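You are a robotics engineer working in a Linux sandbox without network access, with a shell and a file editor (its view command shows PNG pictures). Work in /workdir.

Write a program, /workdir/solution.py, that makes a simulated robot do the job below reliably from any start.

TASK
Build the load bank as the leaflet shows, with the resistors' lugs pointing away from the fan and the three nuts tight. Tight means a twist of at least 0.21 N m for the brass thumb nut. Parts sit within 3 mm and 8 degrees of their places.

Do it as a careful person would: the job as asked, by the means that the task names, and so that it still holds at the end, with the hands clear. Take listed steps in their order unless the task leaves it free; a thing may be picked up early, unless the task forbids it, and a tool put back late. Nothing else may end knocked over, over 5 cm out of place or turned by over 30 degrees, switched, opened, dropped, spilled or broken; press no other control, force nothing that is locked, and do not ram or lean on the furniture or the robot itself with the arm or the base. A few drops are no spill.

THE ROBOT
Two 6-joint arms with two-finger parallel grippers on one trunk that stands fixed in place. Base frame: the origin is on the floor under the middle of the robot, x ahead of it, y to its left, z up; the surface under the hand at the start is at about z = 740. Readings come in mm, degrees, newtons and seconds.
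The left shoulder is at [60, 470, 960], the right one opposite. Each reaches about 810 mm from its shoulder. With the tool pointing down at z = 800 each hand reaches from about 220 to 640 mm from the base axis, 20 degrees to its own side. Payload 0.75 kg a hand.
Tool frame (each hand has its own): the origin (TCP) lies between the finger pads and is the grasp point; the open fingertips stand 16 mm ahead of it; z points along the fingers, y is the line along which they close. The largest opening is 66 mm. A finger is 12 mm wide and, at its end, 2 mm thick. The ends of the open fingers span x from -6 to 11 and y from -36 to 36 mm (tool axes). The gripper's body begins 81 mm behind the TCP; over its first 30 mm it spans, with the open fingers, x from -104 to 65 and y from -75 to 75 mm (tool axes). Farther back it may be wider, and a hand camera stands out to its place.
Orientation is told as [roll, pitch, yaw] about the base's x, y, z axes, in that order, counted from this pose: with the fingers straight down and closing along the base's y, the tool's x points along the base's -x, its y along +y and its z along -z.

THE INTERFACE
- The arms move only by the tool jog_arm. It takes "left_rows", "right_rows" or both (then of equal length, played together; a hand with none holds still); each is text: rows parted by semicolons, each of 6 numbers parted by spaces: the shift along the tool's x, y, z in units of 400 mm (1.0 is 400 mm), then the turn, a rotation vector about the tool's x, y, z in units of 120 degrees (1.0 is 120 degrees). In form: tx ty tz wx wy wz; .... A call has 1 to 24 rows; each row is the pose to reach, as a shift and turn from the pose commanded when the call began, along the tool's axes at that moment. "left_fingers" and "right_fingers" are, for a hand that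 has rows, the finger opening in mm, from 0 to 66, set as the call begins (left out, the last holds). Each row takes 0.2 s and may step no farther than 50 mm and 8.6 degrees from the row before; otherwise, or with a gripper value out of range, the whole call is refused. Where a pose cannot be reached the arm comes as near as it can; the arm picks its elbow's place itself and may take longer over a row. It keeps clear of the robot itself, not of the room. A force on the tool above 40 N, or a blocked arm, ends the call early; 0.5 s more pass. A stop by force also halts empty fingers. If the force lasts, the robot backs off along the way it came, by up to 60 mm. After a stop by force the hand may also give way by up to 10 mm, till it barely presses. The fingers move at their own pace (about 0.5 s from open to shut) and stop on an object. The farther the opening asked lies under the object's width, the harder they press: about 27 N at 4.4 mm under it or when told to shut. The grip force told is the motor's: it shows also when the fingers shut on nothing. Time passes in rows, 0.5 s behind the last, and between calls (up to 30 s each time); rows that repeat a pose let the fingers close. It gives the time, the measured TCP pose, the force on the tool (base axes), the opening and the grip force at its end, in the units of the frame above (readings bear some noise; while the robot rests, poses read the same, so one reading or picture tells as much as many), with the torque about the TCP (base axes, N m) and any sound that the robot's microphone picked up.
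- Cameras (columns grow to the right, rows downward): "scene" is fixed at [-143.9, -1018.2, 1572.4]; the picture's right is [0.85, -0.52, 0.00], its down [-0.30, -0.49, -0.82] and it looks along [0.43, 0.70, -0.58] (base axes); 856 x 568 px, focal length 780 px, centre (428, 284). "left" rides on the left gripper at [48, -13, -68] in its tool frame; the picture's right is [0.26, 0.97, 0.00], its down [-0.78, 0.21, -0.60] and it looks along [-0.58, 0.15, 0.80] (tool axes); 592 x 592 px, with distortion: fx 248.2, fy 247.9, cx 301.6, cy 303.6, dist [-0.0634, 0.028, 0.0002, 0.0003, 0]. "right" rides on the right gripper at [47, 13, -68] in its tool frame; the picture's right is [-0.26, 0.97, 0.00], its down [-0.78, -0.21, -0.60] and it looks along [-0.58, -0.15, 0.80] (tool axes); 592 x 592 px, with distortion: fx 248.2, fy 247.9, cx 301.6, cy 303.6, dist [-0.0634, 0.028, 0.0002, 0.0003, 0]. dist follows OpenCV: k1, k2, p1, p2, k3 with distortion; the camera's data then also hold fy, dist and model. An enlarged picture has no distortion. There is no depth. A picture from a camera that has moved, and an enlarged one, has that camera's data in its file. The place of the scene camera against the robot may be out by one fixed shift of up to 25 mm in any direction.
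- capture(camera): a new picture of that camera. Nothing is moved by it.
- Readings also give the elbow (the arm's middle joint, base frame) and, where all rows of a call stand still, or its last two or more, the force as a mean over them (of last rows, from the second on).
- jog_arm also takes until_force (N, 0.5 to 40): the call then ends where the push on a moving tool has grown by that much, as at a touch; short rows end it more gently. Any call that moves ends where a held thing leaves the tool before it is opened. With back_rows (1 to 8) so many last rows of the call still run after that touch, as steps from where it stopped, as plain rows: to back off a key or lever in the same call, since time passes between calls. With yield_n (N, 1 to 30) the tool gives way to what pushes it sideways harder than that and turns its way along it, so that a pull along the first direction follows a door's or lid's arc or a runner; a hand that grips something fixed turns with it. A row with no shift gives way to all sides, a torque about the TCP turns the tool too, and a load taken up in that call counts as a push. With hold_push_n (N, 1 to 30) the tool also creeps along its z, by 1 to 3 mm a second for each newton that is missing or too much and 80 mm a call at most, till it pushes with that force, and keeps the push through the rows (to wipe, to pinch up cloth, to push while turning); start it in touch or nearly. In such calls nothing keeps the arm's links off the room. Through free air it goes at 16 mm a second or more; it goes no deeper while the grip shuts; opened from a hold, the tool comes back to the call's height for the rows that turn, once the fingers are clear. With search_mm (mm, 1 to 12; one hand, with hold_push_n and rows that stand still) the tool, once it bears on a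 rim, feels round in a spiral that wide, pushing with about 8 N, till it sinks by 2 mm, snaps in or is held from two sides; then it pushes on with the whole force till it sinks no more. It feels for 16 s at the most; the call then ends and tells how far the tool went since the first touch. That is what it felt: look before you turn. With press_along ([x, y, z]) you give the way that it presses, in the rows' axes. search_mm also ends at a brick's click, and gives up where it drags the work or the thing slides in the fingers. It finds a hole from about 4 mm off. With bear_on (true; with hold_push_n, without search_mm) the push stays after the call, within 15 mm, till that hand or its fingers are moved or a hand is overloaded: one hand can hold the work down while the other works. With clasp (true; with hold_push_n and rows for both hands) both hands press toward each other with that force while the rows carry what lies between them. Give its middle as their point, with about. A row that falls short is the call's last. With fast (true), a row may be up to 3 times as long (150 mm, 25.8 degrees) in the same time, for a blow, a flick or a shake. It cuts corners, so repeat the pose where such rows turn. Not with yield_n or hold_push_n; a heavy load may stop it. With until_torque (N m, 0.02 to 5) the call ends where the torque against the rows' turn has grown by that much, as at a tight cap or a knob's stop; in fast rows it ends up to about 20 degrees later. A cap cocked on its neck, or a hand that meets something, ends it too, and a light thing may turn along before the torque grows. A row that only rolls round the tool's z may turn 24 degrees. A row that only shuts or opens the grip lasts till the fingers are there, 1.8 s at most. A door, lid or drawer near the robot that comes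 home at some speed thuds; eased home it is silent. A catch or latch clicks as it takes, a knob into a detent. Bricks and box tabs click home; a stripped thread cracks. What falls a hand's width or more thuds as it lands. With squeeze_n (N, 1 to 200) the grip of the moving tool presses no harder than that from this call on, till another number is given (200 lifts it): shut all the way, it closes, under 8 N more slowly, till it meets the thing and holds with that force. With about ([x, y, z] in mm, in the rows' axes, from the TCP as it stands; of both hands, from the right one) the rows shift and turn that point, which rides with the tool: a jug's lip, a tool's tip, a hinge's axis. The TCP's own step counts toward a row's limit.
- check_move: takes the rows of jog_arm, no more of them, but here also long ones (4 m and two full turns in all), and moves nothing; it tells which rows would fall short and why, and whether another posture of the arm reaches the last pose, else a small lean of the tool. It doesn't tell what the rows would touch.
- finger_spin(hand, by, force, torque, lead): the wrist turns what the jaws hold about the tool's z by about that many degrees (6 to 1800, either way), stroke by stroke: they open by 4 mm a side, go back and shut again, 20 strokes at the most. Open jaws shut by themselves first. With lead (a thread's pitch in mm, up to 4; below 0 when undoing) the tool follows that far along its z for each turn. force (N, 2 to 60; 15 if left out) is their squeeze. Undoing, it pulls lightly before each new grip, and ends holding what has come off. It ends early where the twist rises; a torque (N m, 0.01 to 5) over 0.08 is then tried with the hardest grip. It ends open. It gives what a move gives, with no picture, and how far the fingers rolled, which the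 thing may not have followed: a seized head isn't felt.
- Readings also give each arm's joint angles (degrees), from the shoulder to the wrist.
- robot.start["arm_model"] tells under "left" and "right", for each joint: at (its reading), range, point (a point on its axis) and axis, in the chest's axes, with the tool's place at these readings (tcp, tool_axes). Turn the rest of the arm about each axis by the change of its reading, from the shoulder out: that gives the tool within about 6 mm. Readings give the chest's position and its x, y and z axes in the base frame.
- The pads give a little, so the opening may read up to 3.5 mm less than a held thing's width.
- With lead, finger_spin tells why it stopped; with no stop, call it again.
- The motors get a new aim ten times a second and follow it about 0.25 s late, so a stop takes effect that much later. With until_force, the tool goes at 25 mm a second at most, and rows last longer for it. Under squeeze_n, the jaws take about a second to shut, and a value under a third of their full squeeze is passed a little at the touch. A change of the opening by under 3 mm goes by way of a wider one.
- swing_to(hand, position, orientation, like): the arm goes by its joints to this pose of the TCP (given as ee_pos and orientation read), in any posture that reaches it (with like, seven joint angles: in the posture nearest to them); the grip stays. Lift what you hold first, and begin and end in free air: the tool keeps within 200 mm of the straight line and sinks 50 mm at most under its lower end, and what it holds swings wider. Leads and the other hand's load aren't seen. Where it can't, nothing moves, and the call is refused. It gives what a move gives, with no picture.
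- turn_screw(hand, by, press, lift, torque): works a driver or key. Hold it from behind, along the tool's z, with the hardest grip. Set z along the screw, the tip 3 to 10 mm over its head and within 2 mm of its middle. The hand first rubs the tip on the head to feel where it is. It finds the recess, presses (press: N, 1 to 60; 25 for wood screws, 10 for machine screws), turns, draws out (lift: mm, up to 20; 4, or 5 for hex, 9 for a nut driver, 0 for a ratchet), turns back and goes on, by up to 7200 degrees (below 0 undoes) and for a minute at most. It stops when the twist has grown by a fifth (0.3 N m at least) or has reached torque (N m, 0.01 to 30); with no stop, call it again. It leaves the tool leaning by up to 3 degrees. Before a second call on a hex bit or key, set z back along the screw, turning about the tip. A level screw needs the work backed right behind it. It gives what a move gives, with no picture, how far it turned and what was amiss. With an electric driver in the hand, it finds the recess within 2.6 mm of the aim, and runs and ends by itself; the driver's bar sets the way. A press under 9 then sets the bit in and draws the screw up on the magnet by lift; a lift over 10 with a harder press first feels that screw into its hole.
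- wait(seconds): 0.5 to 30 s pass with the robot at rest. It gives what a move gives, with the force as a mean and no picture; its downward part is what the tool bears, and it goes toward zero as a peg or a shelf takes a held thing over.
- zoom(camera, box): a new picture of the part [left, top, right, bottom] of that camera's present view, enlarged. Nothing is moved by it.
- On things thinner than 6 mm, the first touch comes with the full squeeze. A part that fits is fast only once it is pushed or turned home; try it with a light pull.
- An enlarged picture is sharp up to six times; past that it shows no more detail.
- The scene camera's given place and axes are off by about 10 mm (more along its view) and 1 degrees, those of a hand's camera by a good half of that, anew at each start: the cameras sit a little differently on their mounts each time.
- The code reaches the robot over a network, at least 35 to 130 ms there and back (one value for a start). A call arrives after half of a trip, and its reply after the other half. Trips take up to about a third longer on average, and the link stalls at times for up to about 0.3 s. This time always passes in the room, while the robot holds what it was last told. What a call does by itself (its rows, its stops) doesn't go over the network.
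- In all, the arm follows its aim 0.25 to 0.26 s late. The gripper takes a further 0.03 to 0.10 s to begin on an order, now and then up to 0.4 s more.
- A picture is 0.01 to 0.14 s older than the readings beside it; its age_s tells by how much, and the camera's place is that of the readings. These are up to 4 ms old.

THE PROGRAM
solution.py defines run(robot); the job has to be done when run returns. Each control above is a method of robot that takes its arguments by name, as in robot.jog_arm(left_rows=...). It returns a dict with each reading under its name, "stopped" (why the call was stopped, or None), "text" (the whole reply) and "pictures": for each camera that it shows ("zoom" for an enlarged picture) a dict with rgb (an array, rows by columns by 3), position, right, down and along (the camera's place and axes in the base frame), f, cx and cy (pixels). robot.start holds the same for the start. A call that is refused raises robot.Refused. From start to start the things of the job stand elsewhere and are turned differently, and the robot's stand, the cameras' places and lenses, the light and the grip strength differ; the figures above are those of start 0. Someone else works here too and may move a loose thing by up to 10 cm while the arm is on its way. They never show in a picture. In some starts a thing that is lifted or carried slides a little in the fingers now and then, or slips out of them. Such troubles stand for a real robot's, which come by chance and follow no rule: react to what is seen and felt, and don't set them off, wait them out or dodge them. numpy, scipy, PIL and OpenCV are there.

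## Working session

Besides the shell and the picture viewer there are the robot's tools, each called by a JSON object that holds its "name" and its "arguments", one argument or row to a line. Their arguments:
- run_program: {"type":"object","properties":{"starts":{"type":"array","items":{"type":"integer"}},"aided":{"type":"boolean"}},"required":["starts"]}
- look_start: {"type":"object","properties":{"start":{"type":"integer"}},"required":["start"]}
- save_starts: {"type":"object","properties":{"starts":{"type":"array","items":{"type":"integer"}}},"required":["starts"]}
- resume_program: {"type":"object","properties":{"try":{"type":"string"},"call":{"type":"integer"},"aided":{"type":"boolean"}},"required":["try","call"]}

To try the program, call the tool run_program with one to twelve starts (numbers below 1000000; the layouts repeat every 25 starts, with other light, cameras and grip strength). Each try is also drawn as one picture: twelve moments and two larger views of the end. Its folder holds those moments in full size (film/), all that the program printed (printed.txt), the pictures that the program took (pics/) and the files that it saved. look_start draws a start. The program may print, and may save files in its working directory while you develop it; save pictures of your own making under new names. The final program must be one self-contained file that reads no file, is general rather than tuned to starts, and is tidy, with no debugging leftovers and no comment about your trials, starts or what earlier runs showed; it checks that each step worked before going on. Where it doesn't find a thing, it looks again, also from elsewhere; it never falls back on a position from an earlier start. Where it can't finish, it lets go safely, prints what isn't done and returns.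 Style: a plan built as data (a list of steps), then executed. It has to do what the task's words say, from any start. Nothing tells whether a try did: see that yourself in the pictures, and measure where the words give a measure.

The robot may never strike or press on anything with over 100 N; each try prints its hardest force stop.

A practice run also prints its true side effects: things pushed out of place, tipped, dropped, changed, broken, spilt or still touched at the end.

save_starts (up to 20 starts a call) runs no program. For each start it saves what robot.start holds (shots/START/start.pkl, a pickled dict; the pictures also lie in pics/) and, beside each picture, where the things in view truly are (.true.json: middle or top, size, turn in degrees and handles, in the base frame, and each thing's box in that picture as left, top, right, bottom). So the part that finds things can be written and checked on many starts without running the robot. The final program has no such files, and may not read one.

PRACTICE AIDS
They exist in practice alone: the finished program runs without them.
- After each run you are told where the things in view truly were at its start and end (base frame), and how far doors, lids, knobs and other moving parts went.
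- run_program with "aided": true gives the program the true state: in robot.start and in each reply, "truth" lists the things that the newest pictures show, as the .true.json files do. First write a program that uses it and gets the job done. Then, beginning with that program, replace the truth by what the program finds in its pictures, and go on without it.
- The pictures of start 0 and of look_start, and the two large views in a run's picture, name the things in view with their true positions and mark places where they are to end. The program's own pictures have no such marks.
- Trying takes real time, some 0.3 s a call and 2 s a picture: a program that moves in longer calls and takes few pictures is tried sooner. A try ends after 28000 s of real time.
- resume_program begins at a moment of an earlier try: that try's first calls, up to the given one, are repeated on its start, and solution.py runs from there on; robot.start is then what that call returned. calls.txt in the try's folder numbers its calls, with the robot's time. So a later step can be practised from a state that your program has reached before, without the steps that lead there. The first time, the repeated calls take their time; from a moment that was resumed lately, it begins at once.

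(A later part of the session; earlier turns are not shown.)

```bash
cd /workdir && cat src/30_vision.py src/35_survey.py
```

```text
# ======================================================================================
# Vision: shapes are fitted to the edges in a picture.
# ======================================================================================

ROUGH, FINE = (28, 22, 16, 12, 8, 6, 4), (2.5, 1.6, 1.0, 0.6, 0.4, 0.4)


def information(*sigmas):
    return np.diag(1 / np.square(np.array(sigmas, float)))


class Picture:
    """A picture with its camera's lens and the best known pose of that camera."""

    def __init__(self, data, pose):
        self.rgb, self.pose = np.asarray(data["rgb"], np.uint8), pose
        self.focal = np.array([data["f"], data.get("fy", data["f"])], float)
        self.centre = np.array([data["cx"], data["cy"]], float) - 0.5
        self.distortion = data.get("dist")
        self.size = np.array(self.rgb.shape[1::-1])
        self.lab = cv2.cvtColor(self.rgb.astype(np.float32) / 255, cv2.COLOR_RGB2Lab)
        self.blockers = []
        self.blurred = {}

    @property
    def eye(self):
        return place(self.pose)

    def project(self, points):
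        local = (points - self.eye) @ self.pose[:3, :3]
        u = local[..., :2] / np.maximum(local[..., 2:], 1e-3)
        if self.distortion is not None:
            k1, k2, p1, p2, k3 = self.distortion
            a, b = u[..., :1], u[..., 1:]
            r2 = np.minimum(a * a + b * b, 9)
            u = u * (1 + r2 * (k1 + r2 * (k2 + r2 * k3))) + np.concatenate(
                [2 * p1 * a * b + p2 * (r2 + 2 * a * a), p1 * (r2 + 2 * b * b) + 2 * p2 * a * b], -1)
        return np.clip(u * self.focal + self.centre, -3e4, 3e4)

    def shows(self, points, border=4):
        """Whether the points are inside the frame and behind none of the known blockers."""
        u = self.project(points)
        seen = np.all((u > border) & (u < self.size - 1 - border), -1)
        for shape, T, grow in self.blockers:
            back = inv(T)
            local, eye = apply(back, points), apply(back, self.eye)
            rays = unit(local - eye)
            near = seen & (norm(np.cross(shape.middle - eye, rays), axis=-1) < shape.radius + grow)
            if near.any():
                seen[near] = ~shape.hides(local[near], eye, grow)
        return seen

    def scale(self, point):
        """Pixels per millimetre at a point."""
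        return self.focal[0] / max(30.0, (point - self.eye) @ self.pose[:3, 2])

    def smooth(self, sigma):
        level = max(0, int(round(2 * np.log2(max(sigma, 0.7) / 0.7))))
        if level not in self.blurred:
            self.blurred[level] = cv2.GaussianBlur(self.lab, (0, 0), 0.7 * 2 ** (level / 2))
        return self.blurred[level]

    def edges(self, shape, T):
        """The shape's visible edge samples: points, pixels, normals in the picture and the
        side of those that is brighter."""
        edges = moved(T, shape.edges(apply(inv(T), self.eye)))
        edges = edges[self.shows(edges[:, :3])]
        points = edges[:, :3]
        u = self.project(points)
        normals = unit(self.project(points + 0.01 * edges[:, 3:6]) - u)[:, ::-1] * (1, -1)
        bright = np.sign(np.sum((self.project(points + 0.01 * edges[:, 6:9]) - u) * normals, 1))
        return points, u, normals, bright


def sample(image, u, interpolation=cv2.INTER_LINEAR):
    """The image's values at a stack of pixels."""
    flat = np.asarray(u, np.float32).reshape(-1, 2)
    rows = np.resize(flat, (len(flat) // 512 + 1, 512, 2))
    values = cv2.remap(image, rows, None, interpolation, borderMode=cv2.BORDER_REPLICATE)
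    return values.reshape((-1,) + image.shape[2:])[:len(flat)].reshape(u.shape[:-1] + image.shape[2:])


def match_edges(picture, u, normals, bright, reach):
    """For each sample, the offset of the likeliest edge along its normal, and its contrast."""
    pitch = max(1.0, reach / 8)
    offsets = np.arange(-int(reach / pitch) - 2, int(reach / pitch) + 3) * pitch
    along = normals[:, ::-1] * (1, -1)
    grid = (u[:, None, None] + offsets[:, None, None] * normals[:, None, None]
            + np.array([-1.5, 0, 1.5])[:, None] * pitch * along[:, None, None])
    profile = sample(picture.smooth(0.7 * pitch), grid).mean(2)
    step = profile[:, 2:] - profile[:, :-2]
    contrast = norm(step, axis=2) * np.where(step[..., 0] * bright[:, None] < 0, 0.15, 1)
    before, here, after = contrast[:, :-2], contrast[:, 1:-1], contrast[:, 2:]
    offsets = offsets[2:-2]
    peaks = np.where((here >= after) & (here > before), here, 0)
    k = np.argmax(np.sqrt(peaks) * np.exp(-0.5 * (offsets / (0.6 * reach)) ** 2), 1)
    i = np.arange(len(u))
    bend = np.minimum(before[i, k] - 2 * here[i, k] + after[i, k], -1e-6)
    fine = np.clip(0.5 * (before[i, k] - after[i, k]) / bend, -0.5, 0.5)
    return offsets[k] + fine * pitch, peaks[i, k]


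class Fit:
    """A fitted pose, what the picture alone tells about it (as an information matrix and the
    pull that goes with it), and the share and number of edge samples that were found."""

    def __init__(self, pose, info=np.zeros((6, 6)), pull=np.zeros(6), quality=0.0, count=0):
        self.pose, self.info, self.pull, self.quality, self.count = pose, info, pull, quality, count

    @property
    def merit(self):
        """Edge samples found, less half of those missed; it lets unlike outlines be compared."""
        return self.count * (1.5 - 0.5 / max(self.quality, 0.01))


def fit_shape(views, T, expected, prior, reaches=FINE):
    """Fits one pose to the views, which are (picture, shape) pairs. It begins at T and is
    held toward the expected pose by the prior information."""
    result = Fit(T)
    for reach in reaches:
        rows = [r for r in (edge_equations(*view, T, reach) for view in views) if r is not None]
        if not rows:
            return Fit(T)
        rows = np.concatenate(rows)
        J, (offset, weight, spread, variance, slack) = rows[:, :6], rows[:, 6:].T
        twist = np.zeros(6)
        for width in (3, 1.5, 1, 1):
            w = weight / (1 + ((offset - J @ twist) / (width * spread)) ** 2) / variance
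            info = J.T @ (w[:, None] * J)
            twist = np.linalg.solve(info + prior, J.T @ (w * offset) + prior @ difference(expected, T))
        T = nudge(T, twist)
        left = offset - J @ twist
        found = weight * (np.abs(left) < slack)
        result = Fit(T, info, J.T @ (w * left), found.mean(), found.sum())
    return result


def edge_equations(picture, shape, T, reach):
    """One row for each edge sample: how it moves with the pose, how far off the picture has
    it, its weight, the spread and variance of that offset, and what still counts as a hit."""
    points, u, normals, bright = picture.edges(shape, T)
    if len(points) < 12:
        return None
    scale = picture.scale(points.mean(0))
    reach = max(3.0, reach * scale)
    offset, contrast = match_edges(picture, u, normals, bright, reach)
    slope = np.stack([np.sum((picture.project(points + 0.01 * a) - u) * normals, 1) / 0.01
                      for a in (X, Y, Z)], 1)
    noise = max(0.5, reach / 5), (0.3 + 0.05 * scale) ** 2 * max(1, len(u) / 30), 0.8 + 0.15 * scale
    return np.c_[slope, np.radians(np.cross(points - place(T), slope)), offset,
                 np.clip((contrast - 1.2) / 4, 0, 1), np.tile(noise, (len(u), 1))]


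def scan(picture, shape, poses, reach, grain, axes=(X, Y)):
    """Slides each pose along two axes by up to reach, in steps of grain (mm). Gives the best
    (score, pose) of each, the best first."""
    pitch = max(1.0, 0.8 * grain * picture.scale(apply(poses[0], shape.middle)))
    gradient = [cv2.Sobel(picture.smooth(0.7 * pitch), -1, *order) * (pitch / 4)
                for order in ((1, 0), (0, 1))]
    n = int(reach / grain)
    steps = np.mgrid[-n:n + 1, -n:n + 1].reshape(2, -1).T * grain
    steps = steps[norm(steps, axis=1) <= (n + 0.5) * grain] @ np.array(axes)
    results = []
    for T in poses:
        points, u, normals, bright = picture.edges(shape, T)
        if len(points) < 12:
            continue
        keep = np.linspace(0, len(u) - 1, min(len(u), 110)).astype(int)
        nx, ny = normals[keep, :1].astype(np.float32), normals[keep, 1:].astype(np.float32)
        u = picture.project(points[keep] + steps[:, None])
        gx, gy = (sample(g, u, cv2.INTER_NEAREST) for g in gradient)
        across, along = gx * nx + gy * ny, gx * ny - gy * nx
        response = norm(across, axis=2) * np.where(across[..., 0] * bright[keep] < 0, 0.15, 1)
        scores = np.tanh(np.maximum(response - norm(along, axis=2), 0) / 6).mean(1)
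        best = np.argmax(scores - 0.03 * (norm(steps, axis=1) / (reach + 1)) ** 2)
        results.append((scores[best], shift(steps[best]) @ T))
    return sorted(results, key=lambda r: -r[0])


def find_shape(picture, shape, guesses, reach, prior, axes=(X, Y), tries=4):
    """The best fit of a shape that lies within reach (mm) of one of the guessed poses."""
    grain = max(0.6, reach / 14)
    reaches = tuple(r for r in ROUGH + FINE if r < 2.6 * grain)
    fits = [fit_shape([(picture, shape)], T, T, prior, reaches)
            for _, T in scan(picture, shape, guesses, reach, grain, axes)[:tries]]
    return max(fits, key=lambda fit: fit.quality, default=Fit(guesses[0]))


# ======================================================================================
# Finding things: colours in plan views tell where to look closely.
# ======================================================================================

def step_up(x, low, high):
    return np.clip((x - low) / (high - low), 0, 1)


def plan_grid(xs, ys, z, pitch):
    x, y = np.meshgrid(np.arange(*xs, pitch), np.arange(*ys, pitch), indexing="ij")
    return np.stack([x, y, np.full(x.shape, float(z))], -1)


def visible(picture, points):
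    return picture.shows(points.reshape(-1, 3), 1).reshape(points.shape[:-1])


def log_colours(picture, points):
    return np.log(sample(picture.rgb, picture.project(points)) + 4.0)


def board_colour(picture, points):
    """The logarithm of the commonest pale green that the picture shows at the points."""
    colours = log_colours(picture, points[visible(picture, points)])
    red, green, blue = colours.T
    colours = colours[(green - red > 0.03) & (2 * green - red - blue > 0.16) & (green > 4.2)]
    return np.median(colours, 0) if len(colours) > 200 else None


def find_kit(picture):
    """The kit's rough pose: a pale green board, with a hole in it where the base stands."""
    pitch = 5.0
    grid = plan_grid((0, 1000), (-900, 900), 752, pitch)
    colour = board_colour(picture, grid)
    if colour is None:
        return None
    board = 1 - step_up(np.ptp(log_colours(picture, grid) - colour, axis=-1), 0.09, 0.18)
    evidence = ((board - 0.5) * visible(picture, grid)).astype(np.float32)
    best = -np.inf, None
    patch = plan_grid((-300, 301), (-480, 481), 0, pitch)
    for yaw in range(-24, 25, 3):
        local = apply(turn(Z, -yaw), patch)
        local[..., 2] = 0
        edge = BOARD.hulls[0].distance(local + (0, 0, -4))
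        plate = (np.abs(local[..., 0]) < 65) & (np.abs(local[..., 1]) < 105)
        kernel = np.where(plate, -2, np.where(edge < 0, 1, np.where(edge < 40, -2, 0)))
        scores = cv2.filter2D(evidence, -1, kernel.astype(np.float32), borderType=cv2.BORDER_CONSTANT)
        index = np.unravel_index(np.argmax(scores), scores.shape)
        if scores[index] > best[0]:
            best = scores[index], shift(grid[index] - 4 * Z) @ turn(Z, yaw)
    return best[1] if best[0] > 1500 else None


def floor_height(points):
    """Height of the table, board, plate or bar rest that lies under each point."""
    height = np.full(points.shape[:-1], TABLE)
    for hull in [BOARD.hulls[0], BASE.hulls[0], *PEGS.hulls[-2:]]:
        inside = np.all((points[..., :2] > hull.low[:2]) & (points[..., :2] < hull.high[:2]), -1)
        height[inside] = hull.high[2]
    return height


def grounded(shape, T, eye):
    """The pose moved along the line of sight until the shape rests on what is under it."""
    for _ in range(3):
        points = apply(T, shape.points)
        ray = apply(T, shape.middle) - eye
        T = shift(ray * (floor_height(points) - points[:, 2]).max() / ray[2]) @ T
    return T


def spun(pose, yaws):
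    return list(turn(Z, np.array(yaws, float)) @ pose)


def ways_to_lie(kind, spot):
    """The turns in which a part may lie at a spot: (shape to look for, turns, slack in tilt)."""
    if kind.name == "tie bar":
        return [(BAR, spun(UPRIGHT, range(0, 180, 6)), 1.5)]
    if kind.name == "fan":
        return [(FAN, spun(kind.rests[0], range(0, 180, 10)), 1.5), (FAN, spun(kind.rests[1], range(0, 90, 10)), 2)]
    if kind.name == "resistor":
        return [(TUBE, [UPRIGHT], 1.5), (TUBE, spun(kind.rests[1], range(0, 180, 10)), 4)]
    ways = [(kind.shape, [rest], 1.5) for rest in kind.rests[:2]]
    ways.append((kind.shape, spun(kind.rests[2], range(0, 360, 20)), 12))
    for hull in BOARD.hulls[0], BASE.hulls[0]:
        sides = hull.planes[np.abs(hull.planes[:, 2]) < 0.5]
        beyond = sides[:, :3] @ spot + sides[:, 3]
        if abs(beyond.max()) < 26:
            hinge = np.cross(Z, sides[np.argmax(beyond), :3])
            ways += [(kind.shape, [turn(Z, yaw) @ turn(hinge, tilt) @ rest for tilt in (16, 27, 39, 52)
                                   for yaw in (0, -25, 25)], 10) for rest in kind.rests[:2]]
    return ways


class PlanView:
    """A picture laid out on the bench: where it shows neither bare ground nor a known thing."""

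    PITCH, CORNER = 2.5, np.array([-229.0, -520.0])

    def __init__(self, picture, board):
        self.picture, self.board = picture, board
        self.grid = plan_grid((self.CORNER[0], 250), (self.CORNER[1], 521), 0, self.PITCH)
        self.seen = visible(picture, self.grid) & (angle_between(picture.eye - self.grid, Z) < 56)
        self.seen &= ~self.shadow(RODS_ALONE, UPRIGHT, 1)
        colours = log_colours(picture, self.grid)
        plate, board = (self.shadow(hull.corners) for hull in (BASE.hulls[0], BOARD.hulls[0]))
        pegs = self.shadow(PEGS, UPRIGHT, 1)
        self.odd = np.ones(plate.shape, np.float32)
        for ground, tolerance in ((~board, 0.15), (board & ~plate, 0.08), (plate, 0.12)):
            near = cv2.dilate(ground.astype(np.uint8), np.ones((5, 5))) > 0
            if (ground & self.seen).sum() < 150:
                self.seen &= ~near
                continue
            off = colours - np.median(colours[ground & self.seen], 0)
            light = off.mean(-1)
            odd = np.max([step_up(np.ptp(off, axis=-1), tolerance, 2 * tolerance),
                          step_up(-light, 0.55, 0.8), step_up(light, 0.3, 0.5)], 0)
            self.odd[near] = np.minimum(self.odd, odd)[near]
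            self.seen &= ~(pegs & near & (light < -0.2) & (off[..., 0] - off[..., 1] < 0.6))
        leaflet = self.grid[..., 0] > 178
        self.odd[leaflet] *= 0.7
        self.fresh = cv2.morphologyEx(self.odd * (self.seen & ~leaflet), cv2.MORPH_OPEN, np.ones((4, 4)))

    def shadow(self, shape, T=None, grow=0):
        """The cells that a shape in a pose hides, or the hull of some points."""
        mask, eye = np.zeros(self.grid.shape[:2], np.uint8), self.picture.eye
        for points in [shape] if T is None else [apply(T, hull.corners) for hull in shape.hulls]:
            ground = eye[:2] + (points - eye)[:, :2] * eye[2] / np.maximum(eye[2] - points[:, 2:], 5)
            cells = ((ground - self.CORNER) / self.PITCH).round().astype(np.int32)[:, ::-1]
            cv2.fillConvexPoly(mask, cv2.convexHull(cells), 1)
        return cv2.dilate(mask, np.ones((2 * grow + 1,) * 2)) > 0

    def presence(self, thing):
        """How plainly something stands where the thing's top should be; None if out of view."""
        corners = thing.corners
        if thing.shape is RESISTOR and thing.pose[2, 2] > 0.9:
            corners = corners[corners[:, 2] > corners[:, 2].max() - 4]
        top = self.shadow(corners)
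        seen = top & self.seen & (self.grid[..., 0] < 178)
        return self.odd[seen].mean() if seen.sum() > max(60, 0.6 * top.sum()) else None

    def cover(self, thing):
        self.seen &= ~self.shadow(thing.shape, thing.pose, 2)

    def index(self, spot):
        return tuple(((spot[:2] - self.CORNER) / self.PITCH).round().astype(int))

    def next_spot(self, centre, radius):
        """The middle of the plainest patch within a radius that is not yet accounted for."""
        patches = cv2.GaussianBlur(self.fresh * self.seen, (0, 0), 8 / self.PITCH)
        patches[norm(self.grid[..., :2] - centre[:2], axis=-1) > radius] = 0
        index = np.unravel_index(np.argmax(patches), patches.shape)
        if patches[index] < 0.33:
            return None
        self.fresh[norm(self.grid - self.grid[index], axis=-1) < 20] = 0
        return self.grid[index]

    def lay(self, shape, T, spot):
        """Slides a turned shape about over a spot. Gives the mean evidence under it where that
        is best (below nought for bare ground), and its pose there."""
        eye, evidence = self.picture.eye, np.pad((1.6 * self.odd - 0.6) * self.seen, 100)
        T, score = shift(spot - apply(T, shape.middle)) @ T, -1
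        for _ in range(1 + (shape.radius > 25)):
            T = grounded(shape, T, eye)
            cells = np.argwhere(self.shadow(apply(T, shape.corners)))
            if len(cells) < 20:
                return -1, T
            cells = cells[np.linspace(0, len(cells) - 1, min(len(cells), 170)).astype(int)]
            steps = np.clip(self.index(spot) - cells, -99, 99)
            under = cells + steps[:, None] + 100
            scores = evidence[under[..., 0], under[..., 1]].mean(1)
            score, step = scores.max(), steps[np.argmax(scores)]
            T = shift(*step * self.PITCH * (1 - apply(T, shape.middle)[2] / eye[2]), 0) @ T
        return score, grounded(shape, T, eye)

    def guesses(self, kind, spot):
        """For each way in which a kind of part fits the patch at a spot: shape, poses, slack."""
        found, eye = [], self.picture.eye
        for shape, turns, slack in ways_to_lie(kind, spot):
            laid = sorted((self.lay(shape, T, spot) for T in turns), key=lambda option: -option[0])
            poses = [T for score, T in laid[:8 if shape.radius > 25 else 18] if score > 0.4]
            if shape is TUBE and len(turns) == 1:  # a standing tube mirrors the board; its end shows
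                poses += [grounded(shape, shift(spot + (eye - spot) * z / eye[2] - z * Z), eye) for z in (90, 60, 30)]
            if poses:
                found.append((shape, poses, slack))
        return found


def fit_resting(picture, shape, guesses, slack, reach):
    """The best fit of a shape that rests on the ground near one of the guessed poses."""
    prior = information(8, 8, 1.5 + slack / 12, slack, slack, 12)
    best = Fit(guesses[0])
    for _, T in scan(picture, shape, guesses, reach, reach / 12)[:3]:
        T = grounded(shape, T, picture.eye)
        best = max(best, fit_shape([(picture, shape)], T, T, prior, (4,) + FINE), key=lambda fit: fit.quality)
    return best


def right_way_up(picture, kind, fit, doubt=0):
    """The fit of a part; a bush or nut is turned over if that fits better by more than a doubt."""
    if kind.name not in ("bush", "nut"):
        return fit
    middle = FLANGE / 2 if kind.name == "bush" else (HUB + NUT_HEIGHT) / 2
    same, other = (fit_shape([(picture, kind.shape)], T, T, information(2, 2, 3, 4, 4, 4))
                   for T in (fit.pose, fit.pose @ about(middle * Z, turn(X, 180))))
    return other if other.merit > same.merit + doubt else fit


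def looks_like(kind, picture, T, board):
    """Whether the colours inside a fitted outline, against the board's, suit the kind."""
    points = apply(T, 0.8 * kind.shape.points + 0.2 * kind.shape.middle)
    seen = picture.shows(points)
    if seen.mean() < 0.55:
        return False
    colours = log_colours(picture, points[seen]) - board
    warmth, light = colours[:, 0] - colours[:, 2], np.median(colours.mean(1))
    return {"tie bar": np.median(colours[:, 0] - colours[:, 1]) > 0.7,
            "fan": light < -0.15 and np.percentile(warmth, 85) < 0.35,
            "bush": light > -0.3 and np.percentile(warmth, 70) < 0.32,
            "nut": np.percentile(warmth, 85) > (0.7 if light < 0.1 else 0.33)
            and np.median(colours[:, 0] - colours[:, 1]) < 0.85}.get(kind.name, True)


def identify(view, picture, spot):
    """The part that a close picture shows at a spot of the plan view, or None."""
    for names in ("tie bar", "resistor", "fan"), ("bush", "nut"):
        found = []
        for kind in (KINDS[name] for name in names):
            for shape, poses, slack in view.guesses(kind, spot):
                fit = fit_resting(picture, shape, poses, slack, 18 if shape.radius > 25 else 12)
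                if fit.quality > kind.plain and fit.count > 45 and looks_like(kind, picture, fit.pose, view.board):
                    found.append((fit.quality - kind.plain - 0.05 * (slack > 3), kind, fit))
        if found:
            _, kind, fit = max(found, key=lambda option: option[0])
            pose = right_way_up(picture, kind, fit).pose
            if kind.name == "resistor" and pose[2, 2] < 0.5 and np.dot(pose[:2, 2], spot[:2]) < 0:
                pose = pose @ about(kind.shape.middle * Z, turn(X, 180))  # it most likely toppled outward
            return Thing(kind, levelled(kind, grounded(kind.shape, pose, picture.eye)))
    return None


def levelled(kind, T):
    """The pose, set straight about the part's middle if it is nearly one of its rests."""
    for rest in kind.rests:
        if angle_between(T[2, :3], rest[2, :3]) < 6:
            return about(apply(T, kind.shape.middle), swing(T[:3, :3] @ rest[2, :3], Z)) @ T
    return T


def find_lugs(picture, T):
    """A tube's pose turned about its axis to where the lugs and their brass screws show, and by
    how much that is plainer than any other turn (two for each lug that is beyond doubt)."""
    yaws, eye = np.arange(0, 360, 4.0), apply(inv(T), picture.eye)
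    colours = np.log(cv2.GaussianBlur(picture.rgb, (0, 0), 0.35 * picture.scale(place(T))) + 6.0)
    yellow = (colours[..., :2].min(-1) - colours[..., 2]).astype(np.float32)
    near, far = (apply(picture.pose, points) - picture.eye for points in (
        np.r_[ring_points(1.4, 0, 8), ring_points(0.6, 0, 4)], ring_points(5, 0, 16)))
    scores = np.zeros(len(yaws))
    for z in LUG_Z:
        screws = apply(turn(Z, yaws), [(SCREW_X, side * 1.7, z) for side in (-1, 1)])
        screws = screws[np.arange(len(yaws)), np.argmin(norm(screws - eye, axis=2), 1)]
        seen = picture.shows(apply(T, screws)) & ~TUBE.hides(screws, eye, 2)
        inner, outer = (np.percentile(sample(yellow, picture.project(apply(T, screws)[:, None] + ring)), 75, 1)
                        for ring in (near, far))
        scores += seen * (2.5 * step_up(np.minimum(inner - outer, inner - 0.2), 0.05, 0.45) - 1)
    fits = []
    for _ in range(3):
        k = np.argmax(scores)
        U = T @ turn(Z, yaws[k])
        M = both(U).T
        fit = fit_shape([(picture, LUGS)], U, U, M.T @ information(0.3, 0.3, 0.5, 0.1, 0.1, 6) @ M)
        yaw = heading((inv(T) @ fit.pose)[:3, 0])
        fits.append((scores[k] + 1.5 * (fit.quality - 0.45) * step_up(fit.count, 0, 12), T @ turn(Z, yaw)))
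        scores[np.abs(wrap(yaws - yaws[k])) < 26] = -9
    (first, best), (second, _), _ = sorted(fits, key=lambda option: -option[0])
    return best, first - max(second, 0)


def tube_redness(picture, T):
    """Red against green on the side of a tube that faces the camera, and how squarely it does."""
    eye = apply(inv(T), picture.eye) - (0, 0, TUBE_HEIGHT / 2)
    turns = turn(Z, heading(eye) + np.linspace(-35, 35, 8))
    points = apply(T @ turns, [(16, 0, z) for z in range(20, 71, 5)]).reshape(-1, 3)
    seen = picture.shows(points)
    if seen.mean() < 0.5:
        return 0.0, 0.0
    colours = log_colours(picture, points[seen])
    return np.median(colours[:, 0] - colours[:, 1]), norm(unit(eye)[:2])
```

```bash
cd /workdir && cat src/10_geom.py | sed -n 1,223p; cat dev/c4.py dev/c6.py dev/ed.py dev/log.py; ls runs | head -80
```

```text
import functools
import itertools

import cv2
import numpy as np
from scipy.spatial import ConvexHull
from scipy.spatial.transform import Rotation

# ======================================================================================
# Geometry. Millimetres and degrees; a pose is a 4 x 4 matrix, and most helpers also take
# stacks of them.
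# ======================================================================================

X, Y, Z = np.eye(3)
inv = np.linalg.inv
norm = np.linalg.norm


def dot(a, b):
    return np.einsum("...i,...i", a, b)


def unit(v):
    v = np.asarray(v, float)
    return v / np.maximum(norm(v, axis=-1, keepdims=True), 1e-12)


def shift(*p):
    """Pure translation, by three numbers or by (a stack of) vectors."""
    p = np.asarray(p[0] if len(p) == 1 else p, float)
    T = np.tile(np.eye(4), p.shape[:-1] + (1, 1))
    T[..., :3, 3] = p
    return T


def turn(axis, angle=1.0):
    """Pure rotation by the rotation vector axis * angle."""
    v = np.radians(np.asarray(angle, float)[..., None] * axis)
    T = np.tile(np.eye(4), v.shape[:-1] + (1, 1))
    T[..., :3, :3] = Rotation.from_rotvec(v.reshape(-1, 3)).as_matrix().reshape(v.shape + (3,))
    return T


def up(height, T):
    return shift(0, 0, height) @ T


def about(point, R):
    """The rotation R, made about a point."""
    return shift(point) @ R @ shift(-point)


def rotvec(T):
    return np.degrees(Rotation.from_matrix(T[..., :3, :3]).as_rotvec())


def place(T):
    return T[..., :3, 3]


def apply(T, points):
    return np.asarray(points, float) @ np.swapaxes(T[..., :3, :3], -1, -2) + (
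        place(T) if T.ndim == 2 else place(T)[..., None, :])


def nudge(T, twist):
    """T shifted by twist[:3] and turned about its own origin by twist[3:], in outer axes."""
    twist = np.asarray(twist, float)
    out = turn(twist[..., 3:]) @ T
    out[..., :3, 3] = place(T) + twist[..., :3]
    return out


def difference(A, B):
    """The twist that nudges B onto A."""
    return np.r_[place(A) - place(B), rotvec(A @ inv(B))]


def between(A, B, fractions):
    """Poses on the straight way from A to B."""
    return nudge(A, np.outer(fractions, difference(B, A)))


def carried(lever):
    """Takes a twist about a point to the same motion, told about that point plus the lever."""
    M = np.tile(np.eye(6), np.shape(lever)[:-1] + (1, 1))
    M[..., :3, 3:] = np.radians(np.cross(lever[..., None, :], np.eye(3)))
    return M


def both(R):
    """The rotation of a twist."""
    M = np.zeros(R.shape[:-2] + (6, 6))
    M[..., :3, :3] = M[..., 3:, 3:] = R[..., :3, :3]
    return M


def angle_between(a, b):
    return np.degrees(np.arccos(np.clip(dot(unit(a), unit(b)), -1, 1)))


def swing(a, b):
    """The shortest rotation that takes direction a to direction b."""
    return turn(unit(np.cross(a, b)), angle_between(a, b))


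def heading(v):
    return np.degrees(np.arctan2(v[..., 1], v[..., 0]))


def wrap(angle):
    return (angle + 180) % 360 - 180


class Hull:
    """A convex solid, kept as its corners and its faces' planes."""

    def __init__(self, corners):
        self.corners = np.asarray(corners, float)
        self.planes = np.unique(ConvexHull(self.corners).equations.round(5), axis=0)
        self.low, self.high = self.corners.min(0), self.corners.max(0)

    def distance(self, points):
        """Distance of the points from the solid (a lower bound; negative inside)."""
        return (points @ self.planes[:, :3].T + self.planes[:, 3]).max(-1)

    def hides(self, points, eye, grow):
        """Whether the solid, grown a little, lies between each point and the eye."""
        a = points @ self.planes[:, :3].T + self.planes[:, 3] - grow
        b = self.planes[:, :3] @ eye + self.planes[:, 3] - grow
        t = a / np.where(np.abs(a - b) < 1e-9, 1e-9, a - b)
        enter = np.where(a > 0, np.where(b > 0, 2, t), 0).max(-1)
        leave = np.where((a <= 0) & (b > 0), t, 1).min(-1)
        return enter < leave


def box(x0, x1, y0, y1, z0, z1):
    return Hull(list(itertools.product((x0, x1), (y0, y1), (z0, z1))))


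def ring_points(r, z, n, x=0.0, y=0.0):
    t = np.arange(n) * 2 * np.pi / n
    return np.c_[x + r * np.cos(t), y + r * np.sin(t), np.full(n, float(z))]


def drum(r, z0, z1, x=0.0, y=0.0, sides=16):
    return Hull(np.r_[ring_points(r, z0, sides, x, y), ring_points(r, z1, sides, x, y)])


# An edge sample is a row: point (3), tangent (3), direction of the brighter side (3, or 0).

def line(a, b, n, bright=(0, 0, 0)):
    a, b = np.asarray(a, float), np.asarray(b, float)
    t = (np.arange(n) + 0.5) / n
    return np.c_[a + np.outer(t, b - a), np.tile(unit(b - a), (n, 1)), np.tile(bright, (n, 1))]


def rim(r, z, n, bright=0, x=0.0, y=0.0):
    """A circle about z; bright is -1 where its inside is the brighter side, 1 for the outside."""
    out = ring_points(1, 0, n)
    return np.c_[ring_points(r, z, n, x, y), np.cross(Z, out), bright * out]


def outline(x0, x1, y0, y1, z, spacing):
    c = np.array([(x0, y0, z), (x1, y0, z), (x1, y1, z), (x0, y1, z)], float)
    return np.concatenate([line(a, b, max(3, int(norm(b - a) / spacing)))
                           for a, b in zip(c, np.roll(c, -1, 0))])


def box_edges(x0, x1, y0, y1, z0, z1, spacing):
    posts = [line((x, y, z0), (x, y, z1), max(2, int((z1 - z0) / spacing)))
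             for x in (x0, x1) for y in (y0, y1)]
    return np.concatenate(posts + [outline(x0, x1, y0, y1, z, spacing) for z in (z0, z1)])


def moved(T, edges):
    R = T[:3, :3].T
    return np.c_[apply(T, edges[:, :3]), edges[:, 3:6] @ R, edges[:, 6:9] @ R]


class Shape:
    """A rigid thing: convex solids, sharp edges, and tubes (x, y, r, z0, z1, samples) whose
    outline depends on where they are seen from."""

    def __init__(self, hulls, edges=(), tubes=(), spacing=6.0):
        self.hulls, self.tubes = list(hulls), tubes
        self.sharp = np.concatenate(edges) if len(edges) else np.zeros((0, 9))
        self.corners = np.concatenate([h.corners for h in self.hulls])
        self.low, self.high = self.corners.min(0), self.corners.max(0)
        self.middle = (self.low + self.high) / 2
        self.radius = norm(self.corners - self.middle, axis=1).max()
        self.points = np.concatenate([self.skin(h, spacing) for h in self.hulls])

    @staticmethod
    def skin(hull, spacing):
        """The corners, and points spread over the surface."""
        axes = [np.linspace(a, b, int(np.ceil((b - a) / spacing)) + 1)
                for a, b in zip(hull.low, hull.high)]
        grid = np.stack(np.meshgrid(*axes), -1).reshape(-1, 3)
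        depth = hull.distance(grid)
        return np.r_[hull.corners, grid[(depth < 0.01) & (depth > -0.6 * spacing)]]

    def distance(self, points):
        return np.min([h.distance(points) for h in self.hulls], axis=0)

    def hides(self, points, eye, grow):
        return np.any([h.hides(points, eye, grow) for h in self.hulls], axis=0)

    def edges(self, eye):
        """The edge samples that show from the eye (in the shape's own frame)."""
        found = [self.sharp]
        for x, y, r, z0, z1, n in self.tubes:
            away = eye[:2] - (x, y)
            if norm(away) > 1.2 * r:
                for side in (-1, 1):
                    a = np.arctan2(away[1], away[0]) + side * np.arccos(r / norm(away))
                    px, py = x + r * np.cos(a), y + r * np.sin(a)
                    found.append(line((px, py, z0), (px, py, z1), n))
        edges = np.concatenate(found)
        points = edges[:, :3].copy()
        for end in (self.low[2], self.high[2]):  # the mouth of a bore shows with its end face
            points[np.abs(points[:, 2] - end) < 1.4, 2] = end
        return edges[~self.hides(points, eye, -0.25)]
# lead-ins: tries per step, with registration quality/count
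exec(open('/workdir/dev/log.py').read().split("if __name__")[0])
for f in sorted(sum((glob.glob('runs/%s/log.pkl'%a) for a in sys.argv[1:]),[])):
    L=pickle.load(open(f,'rb')); out={}; regs=[]
    for i,e in enumerate(L):
        if e['kind']=='register': regs.append(e)
        if e['kind']=='lined up':
            n=next((x for x in L[i+1:i+14] if x['kind'] in('led in','lined up')),None)
            r='-' if n is None or n['kind']!='led in' else 'Y' if n['depth']>3 else 'n'
            k=[x.title for x in STEPS].index(e['tag']); out.setdefault(k,[]).append('%s%d/%d'%(r,regs[-1]['count'],100*regs[-1]['quality']))
    print(f[5:-8],' | '.join('%d:'%k+','.join(v[:4]) for k,v in out.items()))
# every lined-up: believed offset of the mouth, true offset (rounded truth), result
exec(open('/workdir/dev/log.py').read().split("if __name__")[0])
L=load(sys.argv[1]); ks=list(map(int,sys.argv[2:]))
for i,e in enumerate(L):
    if e['kind']=='picture' and e['truth']:
        b=[t for t in e['truth'] if 'bank base' in t['name']]
        if b: B=shift(np.array(b[0]['centre'])-(0,0,70))@turn(Z,b[0]['yaw']+90)
    if e['kind']=='lined up':
        k=[x.title for x in STEPS].index(e['tag']); s=STEPS[k]
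        if k not in ks: continue
        pic,hold=L[i+1],L[i+2]; n=next((x for x in L[i+1:i+14] if x['kind'] in('led in','lined up')),None)
        mid=apply(hold['fit'],s.kind.shape.middle)
        t=[apply(inv(B),np.array(t['centre'],float)) for t in pic['truth'] if s.kind.name in t['name']]; t=min(t,key=lambda c:norm(c-mid)) if t else np.full(3,np.nan)
        pl=next((x for x in L[i+1:i+8] if x['kind']=='plunge'),None)
        print(k,i,e['h'][0],'lean %.0f'%lean_of(e['pose']),'belief',r1(mid-np.r_[place(s.seat)[:2],0]),'true-belief',r1(t-mid),'tilt %.1f'%min(angle_between(hold['fit'][:3,2],Z),180-angle_between(hold['fit'][:3,2],Z)),'plunge',r1(pl['moved'][:3]) if pl else '', 'depth %.1f beside %.1f'%(n['depth'],n['beside']) if n and n['kind']=='led in' else '')
def edit(p,*pairs):
    p='/workdir/src/'+p; s=open(p).read()
    for a,b in pairs:
        if isinstance(a,tuple):
            i=s.index(a[0]); j=s.index(a[1],i) if a[1] else len(s); s=s[:i]+b+s[j:]
        else:
            assert s.count(a)==1,(p,a,s.count(a)); s=s.replace(a,b)
    open(p,'w').write(s)
exec(open('/workdir/dev/load.py').read())
def load(run): return pickle.load(open(glob.glob(f'/workdir/runs/{run}/log.pkl')[0],'rb'))
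def r1(x): return ' '.join('%.1f'%v for v in np.ravel(x))
def brief(L,kinds=None,t0=0,t1=1e9):
    last=None
    for i,e in enumerate(L):
        k=e['kind']
        if (kinds and k not in kinds) or not t0<=e['t']<=t1 or (not kinds and k in('follow','trim','picture','travel','released','step')): continue
        if e['tag']!=last: print('##',e['tag']); last=e['tag']
        s='%d %.0f %s %s '%(i,e['t'],e['h'][0],k)
        if k in('sight','hold'):
            d=difference(e['fit'],e['guess'])
            if k=='hold': d=both(e['pose']).T@d
            s+='q%.2f '%e['quality']+r1(d)
        elif k=='register': s+='q%.2f n%d '%(e['quality'],e['count'])+r1(difference(e['fit']@e['pose'],e['pose']))
        elif k in('at grasp','lined up','descend'): s+=r1(difference(e['pose'],e['goal']))+' F'+str(np.round(e['F']))
        elif k=='plunge': s+=r1(e['moved'])+' F'+str(np.round(e['F']))
        elif k=='leg': s+='%s c%.1f '%(e['name'],e['cost'])+str(place(e['pick']).round())+str(np.round(e['lean']))+(' seat' if e['seat'] else str(place(e['station'])))
        elif k=='shut': s+='w%.1f f%.1f'%(e['w'],e['force'])
        elif k=='spot': s+=str(e['spot'][:2])+(' %s %s tilt %.0f'%(e['name'],place(e['fit']).round(),angle_between(e['fit'][:3,2],Z)) if e['name'] else '')
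        elif k in('stroke','pull'): s+=' '.join('%d'%(100*x) for x in e['twists'])+' off '+r1(e['off'])+' w%.1f'%e['w']+(' free %.2f'%e['free'] if 'free' in e else '')
        elif k in('follow','trim','picture','released'): s+=r1(place(e['pose']))+' F'+str(np.round(e['F']))+' w%.1f'%e['w']
        else: s+=' '.join('%s=%s'%(a,np.round(b,2) if not isinstance(b,(str,type(None))) else b) for a,b in e.items() if a not in('kind','tag','h','t','call','reading','command','mount','w','F','M','pose','frame','truth'))
        print(s)
if __name__=='__main__' and len(sys.argv)>1 and sys.argv[0].endswith('log.py'):
    brief(load(sys.argv[1]),sys.argv[2].split(',') if len(sys.argv)>2 and sys.argv[2] else None,*map(float,sys.argv[3:]))
002_start0
004_start4
005_start4
006_start0
006_start25
006_start50
007_start2
007_start3
007_start5
007_start6
007_start8
008_start0
008_start1
008_start10
008_start11
008_start12
008_start2
008_start3
008_start4
008_start6
008_start7
008_start8
008_start9
009_start1
010_start1
010_start12
010_start3
010_start5
011_start1
011_start3
011_start5
012_start5
013_start5
014_start5
015_start0
015_start10
015_start11
015_start12
015_start2
015_start4
015_start6
015_start7
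015_start8
015_start9
016_start1
016_start12
016_start3
016_start5
017_start1
018_start1
019_start0
019_start1
019_start10
019_start11
019_start12
019_start2
019_start3
019_start4
019_start6
019_start7
019_start8
019_start9
020_start4
021_start4
```

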